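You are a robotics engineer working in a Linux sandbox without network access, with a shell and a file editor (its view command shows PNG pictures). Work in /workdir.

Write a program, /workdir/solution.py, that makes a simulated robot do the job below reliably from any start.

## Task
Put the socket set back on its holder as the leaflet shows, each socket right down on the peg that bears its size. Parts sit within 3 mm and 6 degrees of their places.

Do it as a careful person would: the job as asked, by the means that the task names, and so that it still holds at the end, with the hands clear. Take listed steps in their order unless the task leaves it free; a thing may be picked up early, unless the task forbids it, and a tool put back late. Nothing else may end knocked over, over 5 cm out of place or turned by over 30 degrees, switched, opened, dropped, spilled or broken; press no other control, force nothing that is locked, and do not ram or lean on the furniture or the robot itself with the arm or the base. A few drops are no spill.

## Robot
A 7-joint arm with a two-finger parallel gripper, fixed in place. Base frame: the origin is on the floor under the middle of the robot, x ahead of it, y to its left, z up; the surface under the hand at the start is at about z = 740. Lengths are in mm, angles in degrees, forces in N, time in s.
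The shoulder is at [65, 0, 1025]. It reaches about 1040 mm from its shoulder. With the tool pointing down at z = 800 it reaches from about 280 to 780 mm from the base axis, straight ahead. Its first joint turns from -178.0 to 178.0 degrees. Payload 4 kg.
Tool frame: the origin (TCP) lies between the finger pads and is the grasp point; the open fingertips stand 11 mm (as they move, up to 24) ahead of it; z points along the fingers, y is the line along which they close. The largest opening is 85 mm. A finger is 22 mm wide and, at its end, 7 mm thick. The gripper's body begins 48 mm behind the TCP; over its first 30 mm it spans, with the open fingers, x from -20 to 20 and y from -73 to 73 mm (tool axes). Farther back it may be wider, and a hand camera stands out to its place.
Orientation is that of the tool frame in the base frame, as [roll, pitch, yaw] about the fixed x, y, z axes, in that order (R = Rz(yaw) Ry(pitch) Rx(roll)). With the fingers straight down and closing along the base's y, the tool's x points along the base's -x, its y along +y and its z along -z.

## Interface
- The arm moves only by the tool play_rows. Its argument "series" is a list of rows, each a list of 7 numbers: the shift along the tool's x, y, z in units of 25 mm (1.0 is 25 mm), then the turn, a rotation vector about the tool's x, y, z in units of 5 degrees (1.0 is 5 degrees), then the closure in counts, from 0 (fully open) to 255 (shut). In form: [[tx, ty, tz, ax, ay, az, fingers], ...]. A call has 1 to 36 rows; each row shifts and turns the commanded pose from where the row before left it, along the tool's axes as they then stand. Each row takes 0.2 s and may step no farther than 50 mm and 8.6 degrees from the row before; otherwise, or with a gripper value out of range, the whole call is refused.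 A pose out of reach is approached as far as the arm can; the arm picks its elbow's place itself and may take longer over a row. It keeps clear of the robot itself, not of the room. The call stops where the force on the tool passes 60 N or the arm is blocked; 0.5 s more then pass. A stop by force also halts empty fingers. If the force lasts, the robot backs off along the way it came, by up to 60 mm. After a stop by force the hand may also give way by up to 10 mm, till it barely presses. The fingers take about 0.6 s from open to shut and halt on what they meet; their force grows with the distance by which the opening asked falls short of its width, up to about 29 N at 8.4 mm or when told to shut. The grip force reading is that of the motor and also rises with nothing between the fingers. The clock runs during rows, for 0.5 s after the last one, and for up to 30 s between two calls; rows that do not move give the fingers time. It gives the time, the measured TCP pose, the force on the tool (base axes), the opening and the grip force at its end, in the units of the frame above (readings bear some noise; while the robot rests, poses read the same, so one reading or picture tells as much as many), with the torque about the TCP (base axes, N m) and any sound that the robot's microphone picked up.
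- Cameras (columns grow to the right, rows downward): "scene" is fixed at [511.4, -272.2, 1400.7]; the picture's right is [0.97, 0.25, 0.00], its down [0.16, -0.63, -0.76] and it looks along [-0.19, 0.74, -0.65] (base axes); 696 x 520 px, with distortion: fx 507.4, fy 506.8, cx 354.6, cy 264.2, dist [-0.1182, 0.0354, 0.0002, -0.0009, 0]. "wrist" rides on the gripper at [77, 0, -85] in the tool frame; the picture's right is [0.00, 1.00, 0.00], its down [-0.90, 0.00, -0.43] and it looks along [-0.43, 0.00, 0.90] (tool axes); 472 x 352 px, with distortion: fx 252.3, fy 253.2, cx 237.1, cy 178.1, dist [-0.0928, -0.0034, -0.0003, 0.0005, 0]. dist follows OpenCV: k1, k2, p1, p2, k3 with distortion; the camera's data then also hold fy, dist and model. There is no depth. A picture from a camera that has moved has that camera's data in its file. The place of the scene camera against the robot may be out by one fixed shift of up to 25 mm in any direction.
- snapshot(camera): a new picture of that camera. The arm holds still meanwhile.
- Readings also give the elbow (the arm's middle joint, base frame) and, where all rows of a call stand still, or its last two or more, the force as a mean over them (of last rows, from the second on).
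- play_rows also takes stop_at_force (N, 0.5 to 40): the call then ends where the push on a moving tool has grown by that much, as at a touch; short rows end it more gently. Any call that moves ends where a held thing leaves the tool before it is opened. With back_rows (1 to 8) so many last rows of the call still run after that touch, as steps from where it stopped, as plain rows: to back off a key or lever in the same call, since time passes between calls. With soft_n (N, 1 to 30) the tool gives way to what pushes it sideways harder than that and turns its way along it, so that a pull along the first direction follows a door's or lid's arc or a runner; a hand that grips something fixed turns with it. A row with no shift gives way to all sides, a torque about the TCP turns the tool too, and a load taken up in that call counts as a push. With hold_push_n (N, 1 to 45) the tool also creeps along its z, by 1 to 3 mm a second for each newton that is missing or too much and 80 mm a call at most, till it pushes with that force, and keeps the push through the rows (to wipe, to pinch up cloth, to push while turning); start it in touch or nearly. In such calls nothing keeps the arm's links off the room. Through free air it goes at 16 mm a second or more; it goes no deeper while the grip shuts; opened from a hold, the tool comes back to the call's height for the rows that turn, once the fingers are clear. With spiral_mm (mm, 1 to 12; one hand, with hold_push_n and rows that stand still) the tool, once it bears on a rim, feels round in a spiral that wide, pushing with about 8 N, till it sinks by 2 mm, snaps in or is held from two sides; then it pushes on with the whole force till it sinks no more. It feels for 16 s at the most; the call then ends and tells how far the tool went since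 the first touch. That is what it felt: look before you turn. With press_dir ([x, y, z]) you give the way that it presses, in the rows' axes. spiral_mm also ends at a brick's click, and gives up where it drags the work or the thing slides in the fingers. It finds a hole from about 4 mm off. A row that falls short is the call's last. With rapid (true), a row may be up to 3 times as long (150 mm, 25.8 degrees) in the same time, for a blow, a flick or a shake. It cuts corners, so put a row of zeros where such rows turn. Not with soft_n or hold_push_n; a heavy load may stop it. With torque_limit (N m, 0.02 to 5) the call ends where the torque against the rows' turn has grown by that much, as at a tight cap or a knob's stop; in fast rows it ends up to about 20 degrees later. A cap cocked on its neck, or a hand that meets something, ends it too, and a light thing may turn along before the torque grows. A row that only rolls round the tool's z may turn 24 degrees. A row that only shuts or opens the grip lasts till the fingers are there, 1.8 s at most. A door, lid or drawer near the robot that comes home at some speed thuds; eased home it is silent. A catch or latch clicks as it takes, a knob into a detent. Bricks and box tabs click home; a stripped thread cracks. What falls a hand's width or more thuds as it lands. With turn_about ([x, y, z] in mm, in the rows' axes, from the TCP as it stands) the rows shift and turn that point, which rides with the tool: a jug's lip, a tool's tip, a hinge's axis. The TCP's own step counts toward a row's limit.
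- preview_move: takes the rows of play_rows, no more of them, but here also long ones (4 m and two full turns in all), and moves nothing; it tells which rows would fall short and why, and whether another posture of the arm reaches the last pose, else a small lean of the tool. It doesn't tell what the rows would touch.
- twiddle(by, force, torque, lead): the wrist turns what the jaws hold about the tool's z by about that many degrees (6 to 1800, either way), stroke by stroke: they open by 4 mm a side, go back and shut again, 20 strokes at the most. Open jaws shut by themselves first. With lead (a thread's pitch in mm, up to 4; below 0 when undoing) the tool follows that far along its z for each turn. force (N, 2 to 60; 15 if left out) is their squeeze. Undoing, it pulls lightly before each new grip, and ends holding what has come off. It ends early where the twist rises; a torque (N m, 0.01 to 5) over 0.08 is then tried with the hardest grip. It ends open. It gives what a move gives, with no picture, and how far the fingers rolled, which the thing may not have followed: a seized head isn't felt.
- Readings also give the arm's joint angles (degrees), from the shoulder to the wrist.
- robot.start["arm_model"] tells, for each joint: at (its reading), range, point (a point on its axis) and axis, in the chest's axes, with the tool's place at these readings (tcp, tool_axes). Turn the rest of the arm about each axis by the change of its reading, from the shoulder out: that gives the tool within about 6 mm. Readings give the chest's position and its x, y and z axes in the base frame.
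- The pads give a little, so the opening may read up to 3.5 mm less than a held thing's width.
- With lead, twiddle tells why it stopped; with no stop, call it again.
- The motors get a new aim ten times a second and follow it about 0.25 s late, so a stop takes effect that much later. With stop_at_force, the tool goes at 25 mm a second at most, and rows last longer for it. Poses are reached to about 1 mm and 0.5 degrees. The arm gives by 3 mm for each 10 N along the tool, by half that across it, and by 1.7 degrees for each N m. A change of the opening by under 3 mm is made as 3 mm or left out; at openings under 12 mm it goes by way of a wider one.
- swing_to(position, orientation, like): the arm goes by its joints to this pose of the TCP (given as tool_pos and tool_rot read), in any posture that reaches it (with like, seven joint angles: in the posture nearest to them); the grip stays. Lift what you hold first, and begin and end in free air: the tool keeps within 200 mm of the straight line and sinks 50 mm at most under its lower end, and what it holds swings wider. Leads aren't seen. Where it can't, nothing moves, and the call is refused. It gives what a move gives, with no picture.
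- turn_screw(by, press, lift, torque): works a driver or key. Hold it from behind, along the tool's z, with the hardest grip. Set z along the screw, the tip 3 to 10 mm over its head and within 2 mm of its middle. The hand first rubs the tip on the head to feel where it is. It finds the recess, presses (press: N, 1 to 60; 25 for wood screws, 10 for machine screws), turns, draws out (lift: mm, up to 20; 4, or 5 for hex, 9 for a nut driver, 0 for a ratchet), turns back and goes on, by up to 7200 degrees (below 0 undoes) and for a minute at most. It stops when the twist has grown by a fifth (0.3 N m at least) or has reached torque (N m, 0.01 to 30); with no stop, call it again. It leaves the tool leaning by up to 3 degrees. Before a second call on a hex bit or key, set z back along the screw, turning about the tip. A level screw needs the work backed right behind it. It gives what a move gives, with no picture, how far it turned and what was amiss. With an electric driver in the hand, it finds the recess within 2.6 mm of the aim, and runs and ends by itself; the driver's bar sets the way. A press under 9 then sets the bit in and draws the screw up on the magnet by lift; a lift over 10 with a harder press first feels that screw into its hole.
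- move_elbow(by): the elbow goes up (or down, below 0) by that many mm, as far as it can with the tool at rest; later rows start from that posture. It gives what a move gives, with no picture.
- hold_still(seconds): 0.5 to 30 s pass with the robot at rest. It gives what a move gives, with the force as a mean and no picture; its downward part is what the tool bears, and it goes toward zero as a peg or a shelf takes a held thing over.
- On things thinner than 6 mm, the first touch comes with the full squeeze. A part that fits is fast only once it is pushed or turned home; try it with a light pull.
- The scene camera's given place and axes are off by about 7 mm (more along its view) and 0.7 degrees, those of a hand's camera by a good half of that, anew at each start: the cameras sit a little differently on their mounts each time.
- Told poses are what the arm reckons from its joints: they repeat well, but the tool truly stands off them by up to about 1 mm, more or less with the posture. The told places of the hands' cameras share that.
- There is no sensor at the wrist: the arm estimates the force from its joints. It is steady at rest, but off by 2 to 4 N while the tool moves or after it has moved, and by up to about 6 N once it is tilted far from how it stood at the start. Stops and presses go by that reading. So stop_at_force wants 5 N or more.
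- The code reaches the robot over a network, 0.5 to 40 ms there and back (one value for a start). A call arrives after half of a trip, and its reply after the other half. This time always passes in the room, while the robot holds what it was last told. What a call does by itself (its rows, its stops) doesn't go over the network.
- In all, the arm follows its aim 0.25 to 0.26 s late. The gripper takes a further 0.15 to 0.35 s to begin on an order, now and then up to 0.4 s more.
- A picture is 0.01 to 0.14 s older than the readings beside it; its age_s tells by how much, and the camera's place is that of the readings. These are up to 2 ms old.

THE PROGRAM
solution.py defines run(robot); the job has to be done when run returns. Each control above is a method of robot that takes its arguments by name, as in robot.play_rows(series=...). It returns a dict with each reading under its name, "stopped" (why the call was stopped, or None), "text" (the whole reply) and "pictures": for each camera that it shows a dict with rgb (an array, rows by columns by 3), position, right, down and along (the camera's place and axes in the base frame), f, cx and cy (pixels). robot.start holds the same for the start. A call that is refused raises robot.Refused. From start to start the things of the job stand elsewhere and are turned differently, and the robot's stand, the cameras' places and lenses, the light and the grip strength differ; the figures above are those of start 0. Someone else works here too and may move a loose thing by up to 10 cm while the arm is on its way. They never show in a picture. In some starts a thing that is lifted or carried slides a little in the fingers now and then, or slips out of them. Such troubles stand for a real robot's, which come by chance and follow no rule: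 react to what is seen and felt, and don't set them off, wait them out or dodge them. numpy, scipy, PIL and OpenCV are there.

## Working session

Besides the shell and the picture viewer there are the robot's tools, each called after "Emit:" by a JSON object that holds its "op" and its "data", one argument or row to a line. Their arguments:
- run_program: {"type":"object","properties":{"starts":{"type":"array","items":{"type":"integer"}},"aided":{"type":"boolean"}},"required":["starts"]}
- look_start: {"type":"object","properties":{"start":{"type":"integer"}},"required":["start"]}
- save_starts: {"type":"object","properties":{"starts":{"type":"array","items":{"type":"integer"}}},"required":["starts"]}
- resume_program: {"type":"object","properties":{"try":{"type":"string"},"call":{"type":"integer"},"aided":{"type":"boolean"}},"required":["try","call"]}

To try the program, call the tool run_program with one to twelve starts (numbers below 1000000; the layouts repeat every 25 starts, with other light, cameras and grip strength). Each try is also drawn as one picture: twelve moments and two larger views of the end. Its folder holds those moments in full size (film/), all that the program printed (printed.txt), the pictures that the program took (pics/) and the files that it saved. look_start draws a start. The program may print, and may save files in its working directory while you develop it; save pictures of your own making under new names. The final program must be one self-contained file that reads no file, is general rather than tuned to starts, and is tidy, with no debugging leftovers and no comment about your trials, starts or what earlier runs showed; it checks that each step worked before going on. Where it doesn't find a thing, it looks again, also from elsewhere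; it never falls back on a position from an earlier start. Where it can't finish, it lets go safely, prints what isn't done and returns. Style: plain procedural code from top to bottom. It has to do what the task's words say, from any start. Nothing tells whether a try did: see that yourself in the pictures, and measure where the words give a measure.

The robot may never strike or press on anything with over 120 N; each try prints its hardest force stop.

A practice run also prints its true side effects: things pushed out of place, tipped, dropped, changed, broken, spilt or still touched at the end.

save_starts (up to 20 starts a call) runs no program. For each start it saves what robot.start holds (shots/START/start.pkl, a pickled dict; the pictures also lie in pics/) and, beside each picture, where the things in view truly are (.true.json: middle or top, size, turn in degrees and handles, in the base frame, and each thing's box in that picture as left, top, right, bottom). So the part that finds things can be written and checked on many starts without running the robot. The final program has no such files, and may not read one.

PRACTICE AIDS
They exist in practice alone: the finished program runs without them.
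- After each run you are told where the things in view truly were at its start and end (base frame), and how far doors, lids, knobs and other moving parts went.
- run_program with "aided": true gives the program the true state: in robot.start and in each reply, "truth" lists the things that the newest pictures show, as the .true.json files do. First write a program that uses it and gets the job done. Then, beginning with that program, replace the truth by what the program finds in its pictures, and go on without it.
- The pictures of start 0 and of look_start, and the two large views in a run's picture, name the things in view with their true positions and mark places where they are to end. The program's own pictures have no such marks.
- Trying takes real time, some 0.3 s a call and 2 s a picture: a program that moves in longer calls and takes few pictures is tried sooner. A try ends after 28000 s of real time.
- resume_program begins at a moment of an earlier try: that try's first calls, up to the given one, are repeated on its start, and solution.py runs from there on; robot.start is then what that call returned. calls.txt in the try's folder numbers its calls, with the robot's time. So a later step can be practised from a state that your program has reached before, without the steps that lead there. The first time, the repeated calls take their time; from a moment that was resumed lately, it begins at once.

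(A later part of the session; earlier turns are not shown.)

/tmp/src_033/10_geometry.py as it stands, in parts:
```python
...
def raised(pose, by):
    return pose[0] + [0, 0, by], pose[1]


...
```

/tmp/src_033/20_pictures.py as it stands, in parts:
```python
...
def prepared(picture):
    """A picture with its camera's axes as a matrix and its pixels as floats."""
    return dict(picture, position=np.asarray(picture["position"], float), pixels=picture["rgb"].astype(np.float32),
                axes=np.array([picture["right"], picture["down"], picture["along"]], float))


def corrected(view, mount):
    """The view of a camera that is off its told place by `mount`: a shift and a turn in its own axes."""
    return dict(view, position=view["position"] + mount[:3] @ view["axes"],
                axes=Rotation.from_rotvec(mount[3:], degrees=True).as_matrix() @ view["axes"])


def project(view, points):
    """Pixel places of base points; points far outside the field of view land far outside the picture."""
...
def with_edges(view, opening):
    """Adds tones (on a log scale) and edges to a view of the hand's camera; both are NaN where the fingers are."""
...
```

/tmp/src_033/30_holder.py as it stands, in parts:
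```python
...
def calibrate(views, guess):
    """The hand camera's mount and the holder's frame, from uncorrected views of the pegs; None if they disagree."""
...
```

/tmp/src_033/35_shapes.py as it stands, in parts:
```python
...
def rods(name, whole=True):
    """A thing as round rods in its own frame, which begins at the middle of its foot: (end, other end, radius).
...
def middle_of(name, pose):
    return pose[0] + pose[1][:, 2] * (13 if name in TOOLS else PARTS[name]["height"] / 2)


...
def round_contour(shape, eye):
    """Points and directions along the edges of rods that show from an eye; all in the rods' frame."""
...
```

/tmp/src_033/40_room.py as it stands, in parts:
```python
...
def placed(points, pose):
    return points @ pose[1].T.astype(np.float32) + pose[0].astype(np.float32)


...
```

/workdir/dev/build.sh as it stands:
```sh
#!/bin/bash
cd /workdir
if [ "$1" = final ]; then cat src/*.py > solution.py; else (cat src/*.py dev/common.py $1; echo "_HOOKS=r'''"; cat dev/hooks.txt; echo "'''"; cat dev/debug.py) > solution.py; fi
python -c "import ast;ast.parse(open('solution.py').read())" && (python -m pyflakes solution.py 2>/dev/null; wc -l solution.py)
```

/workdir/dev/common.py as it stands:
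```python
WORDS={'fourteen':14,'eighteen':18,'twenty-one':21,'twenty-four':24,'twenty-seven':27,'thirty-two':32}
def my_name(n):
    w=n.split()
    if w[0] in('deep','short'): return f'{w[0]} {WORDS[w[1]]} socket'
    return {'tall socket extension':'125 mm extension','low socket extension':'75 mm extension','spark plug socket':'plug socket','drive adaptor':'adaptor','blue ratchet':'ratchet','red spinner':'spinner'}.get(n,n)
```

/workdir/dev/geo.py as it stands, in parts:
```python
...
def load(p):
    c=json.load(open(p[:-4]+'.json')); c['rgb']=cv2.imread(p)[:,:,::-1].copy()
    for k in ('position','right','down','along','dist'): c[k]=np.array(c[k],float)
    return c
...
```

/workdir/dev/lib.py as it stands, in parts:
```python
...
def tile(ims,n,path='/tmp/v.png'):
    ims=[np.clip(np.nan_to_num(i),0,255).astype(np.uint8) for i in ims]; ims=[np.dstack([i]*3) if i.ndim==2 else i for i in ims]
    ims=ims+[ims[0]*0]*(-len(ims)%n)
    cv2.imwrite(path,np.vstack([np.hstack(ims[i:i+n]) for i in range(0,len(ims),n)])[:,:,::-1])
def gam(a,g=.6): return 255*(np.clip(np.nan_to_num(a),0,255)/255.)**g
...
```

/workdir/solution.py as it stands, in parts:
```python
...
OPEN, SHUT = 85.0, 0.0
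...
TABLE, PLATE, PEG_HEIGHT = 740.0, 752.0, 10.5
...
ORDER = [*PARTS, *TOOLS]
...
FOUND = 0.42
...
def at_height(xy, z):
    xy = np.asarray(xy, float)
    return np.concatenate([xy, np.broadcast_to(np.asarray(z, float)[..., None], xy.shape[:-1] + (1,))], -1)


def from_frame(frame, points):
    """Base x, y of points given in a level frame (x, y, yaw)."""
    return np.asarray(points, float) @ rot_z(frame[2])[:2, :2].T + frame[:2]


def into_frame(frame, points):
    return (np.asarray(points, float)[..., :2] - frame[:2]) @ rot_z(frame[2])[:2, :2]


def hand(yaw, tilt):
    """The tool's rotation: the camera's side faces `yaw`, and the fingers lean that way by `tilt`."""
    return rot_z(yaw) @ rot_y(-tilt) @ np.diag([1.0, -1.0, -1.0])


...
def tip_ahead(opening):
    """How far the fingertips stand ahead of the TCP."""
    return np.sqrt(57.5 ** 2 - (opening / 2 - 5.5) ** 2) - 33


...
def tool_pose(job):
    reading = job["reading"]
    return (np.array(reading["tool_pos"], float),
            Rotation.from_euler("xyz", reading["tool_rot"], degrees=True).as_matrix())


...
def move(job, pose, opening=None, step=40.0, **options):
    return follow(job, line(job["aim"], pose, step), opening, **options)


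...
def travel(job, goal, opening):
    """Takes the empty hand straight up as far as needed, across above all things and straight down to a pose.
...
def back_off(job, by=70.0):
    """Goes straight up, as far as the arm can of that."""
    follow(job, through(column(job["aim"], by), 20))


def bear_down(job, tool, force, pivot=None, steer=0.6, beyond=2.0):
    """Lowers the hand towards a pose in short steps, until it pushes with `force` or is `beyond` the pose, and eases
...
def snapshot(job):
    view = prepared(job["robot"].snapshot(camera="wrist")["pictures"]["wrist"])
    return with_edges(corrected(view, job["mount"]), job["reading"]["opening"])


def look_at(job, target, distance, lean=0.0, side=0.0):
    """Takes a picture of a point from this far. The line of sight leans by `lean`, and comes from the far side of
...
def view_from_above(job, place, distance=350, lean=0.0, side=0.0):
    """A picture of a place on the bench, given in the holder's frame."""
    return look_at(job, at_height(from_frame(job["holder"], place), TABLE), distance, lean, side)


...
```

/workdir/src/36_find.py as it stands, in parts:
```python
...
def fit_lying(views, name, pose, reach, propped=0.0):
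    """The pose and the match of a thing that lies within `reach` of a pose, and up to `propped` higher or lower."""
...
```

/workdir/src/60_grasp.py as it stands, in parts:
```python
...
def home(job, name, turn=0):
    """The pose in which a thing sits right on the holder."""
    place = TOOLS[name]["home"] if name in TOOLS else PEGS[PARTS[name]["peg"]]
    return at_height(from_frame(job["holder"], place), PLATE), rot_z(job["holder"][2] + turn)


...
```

```bash
cd /workdir; cat > /tmp/e.py <<'EOF'
exec(open('dev/lib.py').read())
def ld(f): return with_edges(prepared(dict(json.load(open(f[:-3]+'json')),rgb=cv2.imread(f)[:,:,::-1].copy())),85)
ims=[]
for run in sys.argv[1:]:
    files=sorted(glob.glob(f'{run}/pics/*_wrist.png'),key=lambda f:int(f.split('/')[-1].split('_')[0]))
    first=[ld(f) for f in files[1:23]]
    mount,holder=next(filter(None,(calibrate(first,d*np.eye(6)[2]) for d in (0,15,-15))))
    job=dict(holder=holder); views=[corrected(ld(f),mount) for f in files[-11:]]
    h=home(job,'spinner')
    print(run[-3:],[ (dz,round(float(fit_lying(views,'spinner',raised(h,dz),2)[1]),2)) for dz in (-4,-2,-1,0,1,2,4,6,8)],flush=True)
    for v in views[:3]:
        c=project(v,middle_of('spinner',h)); im=cv2.resize(gam(v['pixels'],.7).astype(np.uint8),None,fx=2,fy=2,interpolation=cv2.INTER_CUBIC)
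        pts,_=round_contour(rods('spinner'),(v['position']-h[0])@h[1])
        for p in project(v,placed(pts,h)): cv2.circle(im,tuple((p*2+.5).astype(int).tolist()),1,(0,255,0),-1)
        ims.append(cv2.getRectSubPix(im,(520,380),tuple((c*2).tolist())))
tile(ims,3)
EOF
python /tmp/e.py runs/036_start100 runs/036_start114 runs/036_start112
```

```text
100 [(-4, 0.8), (-2, 0.87), (-1, 0.88), (0, 0.89), (1, 0.9), (2, 0.91), (4, 0.91), (6, 0.86), (8, 0.79)]
114 [(-4, 0.77), (-2, 0.86), (-1, 0.88), (0, 0.89), (1, 0.89), (2, 0.88), (4, 0.84), (6, 0.8), (8, 0.75)]
112 [(-4, 0.73), (-2, 0.77), (-1, 0.79), (0, 0.8), (1, 0.79), (2, 0.78), (4, 0.77), (6, 0.75), (8, 0.71)]
```

View /tmp/v.png

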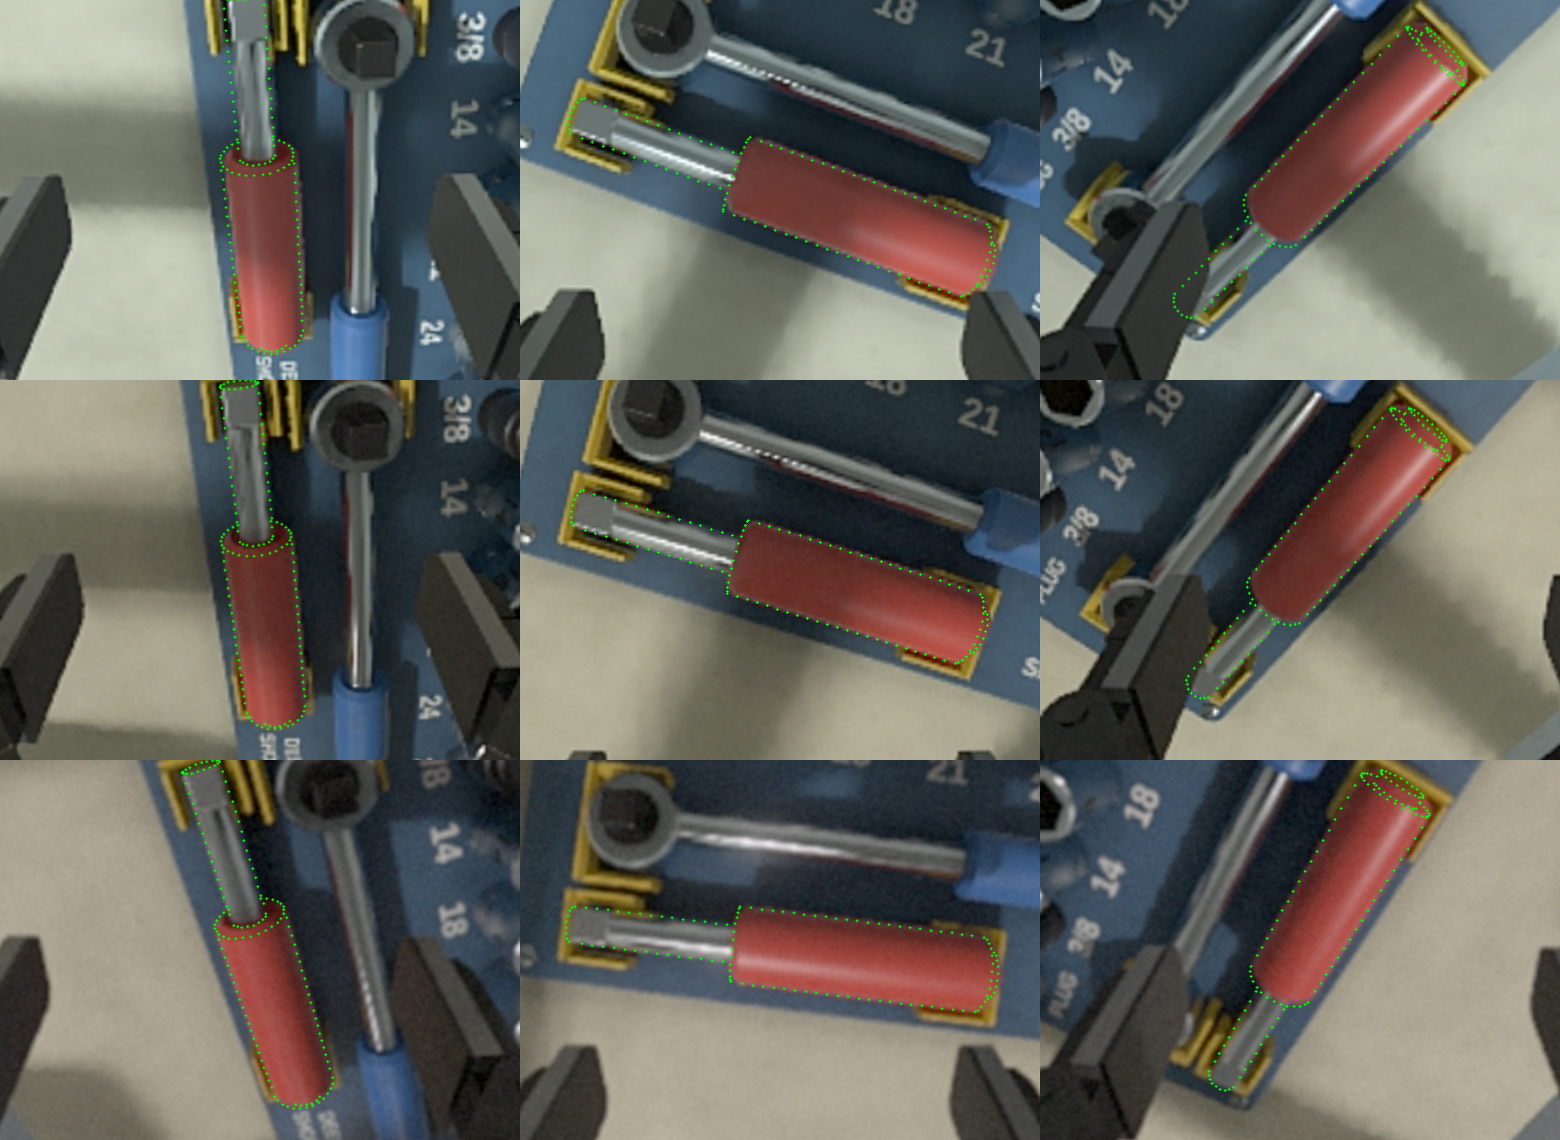

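```bash
cd /workdir; cp solution.py /workdir/dev/final_036.py; cat src/*.py > solution.py; cat >> solution.py <<'EOF'


def run(robot):
    job = dict(robot=robot, reading=robot.start, opening=OPEN, mount=np.zeros(6), clutter=[], done=set(ORDER),
               held=None, tried=[], scans=0, bar=FOUND, holder=np.array([311.0, 594.3, -45.0]))
    job["aim"] = tool_pose(job)
    job["leaflet"] = np.r_[from_frame(job["holder"], [150, 70]), job["holder"][2]], 350
    job["places"] = {name: home(job, name) for name in ORDER}
    look_at(job, middle_of("spinner", home(job, "spinner")), 130, 20, 0)
    for t in robot.snapshot(camera="wrist")["truth"]:
        if "socket" not in t["name"] and "adaptor" not in t["name"]:
            print(t["name"], t["centre"], "uv", into_frame(job["holder"], np.array(t["centre"])).round(1), t["yaw"], t["tilt"])
EOF
tail -1 runs/036_start100/calls.txt
```

```text
1118 1574.5 s snapshot
```

Emit:
{"op": "resume_program", "data": {
  "try": "036_start100",
  "call": 1120,
  "aided": true
}}

```text
refused: call: 1 to 1118 in that try
```

```bash
cd /workdir; dev/build.sh final; cmp solution.py runs/036_start100/solution.py && echo "solution.py is the file that ran the 12 tries"
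```

```text
1989 solution.py
solution.py is the file that ran the 12 tries
```

```bash
cd /workdir; cat src/*.py > solution.py; cat >> solution.py <<'EOF'


def run(robot):
    job = dict(robot=robot, reading=robot.start, opening=OPEN, mount=np.zeros(6), clutter=[], done=set(ORDER),
               held=None, tried=[], scans=0, bar=FOUND, holder=np.array([311.0, 594.3, -45.0]))
    job["aim"] = tool_pose(job)
    job["leaflet"] = np.r_[from_frame(job["holder"], [150, 70]), job["holder"][2]], 350
    job["places"] = {name: home(job, name) for name in ORDER}
    look_at(job, middle_of("spinner", home(job, "spinner")), 130, 20, 0)
    for t in robot.snapshot(camera="wrist")["truth"]:
        if "socket" not in t["name"] and "adaptor" not in t["name"]:
            print(t["name"], t["centre"], "uv", into_frame(job["holder"], np.array(t["centre"])).round(1), t["yaw"], t["tilt"])
EOF
```

```text
(no output)
```

Emit:
{"op": "resume_program", "data": {
  "try": "036_start100",
  "call": 1118,
  "aided": true
}}

```text
start 100: the program ran to its end; ended at 1589 s after 3 calls; force stops 0; side effects: none; picture: runs/037_start100/film.png
truly, at the start (base frame, mm): deep fourteen socket middle [645.0, 275.0, 773.0], turned -45.0 degrees; short fourteen socket middle [543.0, 344.0, 759.0], turned 42.0 degrees; deep eighteen socket middle [99.0, 502.0, 773.0], turned -107.0 degrees; short eighteen socket middle [549.0, 237.0, 759.0], turned 78.0 degrees; deep twenty-one socket middle [602.0, 441.0, 773.0], turned -127.0 degrees; short twenty-one socket middle [428.0, 215.0, 759.0], turned -10.0 degrees; deep twenty-four socket middle [66.0, 555.0, 773.0], turned 64.0 degrees; short twenty-four socket middle [247.0, 645.0, 759.0], turned 38.0 degrees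; deep twenty-seven socket middle [187.0, 610.0, 773.0], turned 78.0 degrees; short twenty-seven socket middle [579.0, 123.0, 759.0], turned -61.0 degrees; deep thirty-two socket middle [466.0, 81.0, 773.0], turned 135.0 degrees; short thirty-two socket middle [18.0, 504.0, 759.0], turned 126.0 degrees; tall socket extension middle [144.0, 572.0, 803.0], turned -67.0 degrees; low socket extension middle [358.0, 170.0, 778.0], turned 16.0 degrees; spark plug socket middle [93.0, 700.0, 772.0], turned -151.0 degrees; drive adaptor middle [330.0, 698.0, 760.0], turned 13.0 degrees
truly, at the end (base frame, mm): deep fourteen socket middle [362.0, 543.0, 785.0], turned 136.0 degrees; short fourteen socket middle [315.0, 496.0, 771.0], turned -136.0 degrees; deep eighteen socket middle [388.0, 517.0, 785.0], turned -45.0 degrees; short eighteen socket middle [342.0, 471.0, 771.0], turned 45.0 degrees; deep twenty-one socket middle [417.0, 489.0, 785.0], turned 137.0 degrees; short twenty-one socket middle [370.0, 442.0, 771.0], turned 135.0 degrees; deep twenty-four socket middle [448.0, 457.0, 785.0], turned -43.0 degrees; short twenty-four socket middle [402.0, 410.0, 771.0], turned 47.0 degrees; deep twenty-seven socket middle [483.0, 423.0, 785.0], turned -44.0 degrees; short twenty-seven socket middle [436.0, 376.0, 771.0], turned -136.0 degrees; deep thirty-two socket middle [520.0, 385.0, 785.0], turned -45.0 degrees; short thirty-two socket middle [474.0, 338.0, 771.0], turned 136.0 degrees; tall socket extension middle [311.0, 594.0, 815.0], turned -45.0 degrees; low socket extension middle [337.0, 568.0, 790.0], turned 46.0 degrees; spark plug socket middle [265.0, 547.0, 784.0], turned -135.0 degrees; drive adaptor middle [291.0, 521.0, 772.0], turned -44.0 degrees
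```

```bash
cd /workdir; dev/build.sh final; cmp solution.py runs/036_start100/solution.py && echo "solution.py is the file that ran the 12 tries"
```

```text
1989 solution.py
solution.py is the file that ran the 12 tries
```

```bash
cd /workdir; cat src/*.py > solution.py; cat >> solution.py <<'EOF'


def run(robot):
    job = dict(robot=robot, reading=robot.start, opening=OPEN, mount=np.zeros(6), clutter=[], done=set(ORDER),
               held=None, tried=[], scans=0, bar=FOUND, holder=np.array([311.0, 594.3, -45.0]))
    job["aim"] = tool_pose(job)
    job["leaflet"] = np.r_[from_frame(job["holder"], [150, 70]), job["holder"][2]], 350
    job["places"] = {name: home(job, name) for name in ORDER}
    for place, distance, lean in (((90, -215), 150, 0), ((90, -190), 140, 25), ((10, -200), 150, 0)):
        view_from_above(job, place, distance, lean, 0)
        truth = robot.snapshot(camera="wrist")["truth"]
        print(place, len(truth), "things listed")
        for t in truth:
            if not any(w in t["name"] for w in ("deep", "short", "plug", "extension", "adaptor")):
                print(" ", t["name"], t["centre"], "uv", into_frame(job["holder"], np.array(t["centre"])).round(1), t["yaw"], t.get("tilt"))
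EOF
```

```text
(no output)
```

Emit:
{"op": "resume_program", "data": {
  "try": "036_start100",
  "call": 1118,
  "aided": true
}}

```text
start 100: the program ran to its end; ended at 1595 s after 11 calls; force stops 0; side effects: none; picture: runs/038_start100/film.png
truly, at the start (base frame, mm): deep fourteen socket middle [645.0, 275.0, 773.0], turned -45.0 degrees; short fourteen socket middle [543.0, 344.0, 759.0], turned 42.0 degrees; deep eighteen socket middle [99.0, 502.0, 773.0], turned -107.0 degrees; short eighteen socket middle [549.0, 237.0, 759.0], turned 78.0 degrees; deep twenty-one socket middle [602.0, 441.0, 773.0], turned -127.0 degrees; short twenty-one socket middle [428.0, 215.0, 759.0], turned -10.0 degrees; deep twenty-four socket middle [66.0, 555.0, 773.0], turned 64.0 degrees; short twenty-four socket middle [247.0, 645.0, 759.0], turned 38.0 degrees; deep twenty-seven socket middle [187.0, 610.0, 773.0], turned 78.0 degrees; short twenty-seven socket middle [579.0, 123.0, 759.0], turned -61.0 degrees; deep thirty-two socket middle [466.0, 81.0, 773.0], turned 135.0 degrees; short thirty-two socket middle [18.0, 504.0, 759.0], turned 126.0 degrees; tall socket extension middle [144.0, 572.0, 803.0], turned -67.0 degrees; low socket extension middle [358.0, 170.0, 778.0], turned 16.0 degrees; spark plug socket middle [93.0, 700.0, 772.0], turned -151.0 degrees; drive adaptor middle [330.0, 698.0, 760.0], turned 13.0 degrees
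truly, at the end (base frame, mm): deep fourteen socket middle [362.0, 543.0, 785.0], turned 136.0 degrees; short fourteen socket middle [315.0, 496.0, 771.0], turned -136.0 degrees; deep eighteen socket middle [388.0, 517.0, 785.0], turned -45.0 degrees; short eighteen socket middle [342.0, 471.0, 771.0], turned 45.0 degrees; deep twenty-one socket middle [417.0, 489.0, 785.0], turned 137.0 degrees; short twenty-one socket middle [370.0, 442.0, 771.0], turned 135.0 degrees; deep twenty-four socket middle [448.0, 457.0, 785.0], turned -43.0 degrees; short twenty-four socket middle [402.0, 410.0, 771.0], turned 47.0 degrees; deep twenty-seven socket middle [483.0, 423.0, 785.0], turned -44.0 degrees; short twenty-seven socket middle [436.0, 376.0, 771.0], turned -136.0 degrees; deep thirty-two socket middle [520.0, 385.0, 785.0], turned -45.0 degrees; short thirty-two socket middle [474.0, 338.0, 771.0], turned 136.0 degrees; tall socket extension middle [311.0, 594.0, 815.0], turned -45.0 degrees; low socket extension middle [337.0, 568.0, 790.0], turned 46.0 degrees; spark plug socket middle [265.0, 547.0, 784.0], turned -135.0 degrees; drive adaptor middle [291.0, 521.0, 772.0], turned -44.0 degrees
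(90, -215) 16 things listed
(90, -190) 16 things listed
(10, -200) 16 things listed
```

```bash
cd /workdir; dev/build.sh final; cmp solution.py runs/036_start100/solution.py && echo "solution.py is the file that ran the 12 tries"
```

```text
1989 solution.py
solution.py is the file that ran the 12 tries
```

```bash
cd /workdir; cat src/*.py > solution.py; cat >> solution.py <<'EOF'


def run(robot):
    job = dict(robot=robot, reading=robot.start, opening=OPEN, mount=np.zeros(6), clutter=[], done=set(ORDER),
               held=None, tried=[], scans=0, bar=FOUND, holder=np.array([311.0, 594.3, -45.0]))
    job["aim"] = tool_pose(job)
    job["leaflet"] = np.r_[from_frame(job["holder"], [150, 70]), job["holder"][2]], 350
    job["places"] = {name: home(job, name) for name in ORDER}

    def listed(tag):
        robot.snapshot(camera="scene")
        truth = robot.snapshot(camera="wrist")["truth"]
        print(tag, len(truth), [(t["name"], t["centre"], t["yaw"], t.get("tilt")) for t in truth
                                if not any(w in t["name"] for w in ("deep", "short", "plug", "extension", "adaptor"))])

    for side in (0, 40, -40):
        look_at(job, middle_of("spinner", home(job, "spinner")), 150, -40, side)
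        listed(f"low view {side}")
    for tag, u, z in (("plate", 215, PLATE), ("handle front", 95, PLATE + 28.6), ("handle back", 140, PLATE + 28.6)):
        rotation = hand(job["holder"][2] + 90, 0)
        tool = at_height(from_frame(job["holder"], (u, -172.0)), z + tip_ahead(SHUT)), rotation
        if travel(job, raised(tool, 30), SHUT) and move(job, raised(tool, 8), step=5, stop_at_force=8):
            print(tag, "tips rest", round(float(bear_down(job, tool, 5, beyond=9)), 2), "mm above the seated level")
            listed(tag)
        back_off(job, 45)
EOF
```

```text
(no output)
```

Emit:
{"op": "resume_program", "data": {
  "try": "036_start100",
  "call": 1118,
  "aided": true
}}

```text
start 100: the program ran to its end; ended at 1663 s after 63 calls; force stops 0; side effects: none; picture: runs/039_start100/film.png
truly, at the start (base frame, mm): deep fourteen socket middle [645.0, 275.0, 773.0], turned -45.0 degrees; short fourteen socket middle [543.0, 344.0, 759.0], turned 42.0 degrees; deep eighteen socket middle [99.0, 502.0, 773.0], turned -107.0 degrees; short eighteen socket middle [549.0, 237.0, 759.0], turned 78.0 degrees; deep twenty-one socket middle [602.0, 441.0, 773.0], turned -127.0 degrees; short twenty-one socket middle [428.0, 215.0, 759.0], turned -10.0 degrees; deep twenty-four socket middle [66.0, 555.0, 773.0], turned 64.0 degrees; short twenty-four socket middle [247.0, 645.0, 759.0], turned 38.0 degrees; deep twenty-seven socket middle [187.0, 610.0, 773.0], turned 78.0 degrees; short twenty-seven socket middle [579.0, 123.0, 759.0], turned -61.0 degrees; deep thirty-two socket middle [466.0, 81.0, 773.0], turned 135.0 degrees; short thirty-two socket middle [18.0, 504.0, 759.0], turned 126.0 degrees; tall socket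 extension middle [144.0, 572.0, 803.0], turned -67.0 degrees; low socket extension middle [358.0, 170.0, 778.0], turned 16.0 degrees; spark plug socket middle [93.0, 700.0, 772.0], turned -151.0 degrees; drive adaptor middle [330.0, 698.0, 760.0], turned 13.0 degrees
truly, at the end (base frame, mm): deep fourteen socket middle [362.0, 543.0, 785.0], turned 136.0 degrees; short fourteen socket middle [315.0, 496.0, 771.0], turned -136.0 degrees; deep eighteen socket middle [388.0, 517.0, 785.0], turned -45.0 degrees; short eighteen socket middle [342.0, 471.0, 771.0], turned 45.0 degrees; deep twenty-one socket middle [417.0, 489.0, 785.0], turned 137.0 degrees; short twenty-one socket middle [370.0, 442.0, 771.0], turned 135.0 degrees; deep twenty-four socket middle [448.0, 457.0, 785.0], turned -43.0 degrees; short twenty-four socket middle [402.0, 410.0, 771.0], turned 47.0 degrees; deep twenty-seven socket middle [483.0, 423.0, 785.0], turned -44.0 degrees; short twenty-seven socket middle [436.0, 376.0, 771.0], turned -136.0 degrees; deep thirty-two socket middle [520.0, 385.0, 785.0], turned -45.0 degrees; short thirty-two socket middle [474.0, 338.0, 771.0], turned 136.0 degrees; tall socket extension middle [311.0, 594.0, 815.0], turned -45.0 degrees; low socket extension middle [337.0, 568.0, 790.0], turned 46.0 degrees; spark plug socket middle [265.0, 547.0, 784.0], turned -135.0 degrees; drive adaptor middle [291.0, 521.0, 772.0], turned -44.0 degrees
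low view 0 16 []
low view 40 16 []
low view -40 16 []
plate tips rest -0.34 mm above the seated level
plate 16 []
handle front tips rest -2.04 mm above the seated level
handle front 16 []
handle back tips rest -2.44 mm above the seated level
handle back 16 []
```

```bash
cd /workdir; dev/build.sh final; cmp solution.py runs/036_start100/solution.py && echo "solution.py is the file that ran the 12 tries"
```

```text
1989 solution.py
solution.py is the file that ran the 12 tries
```

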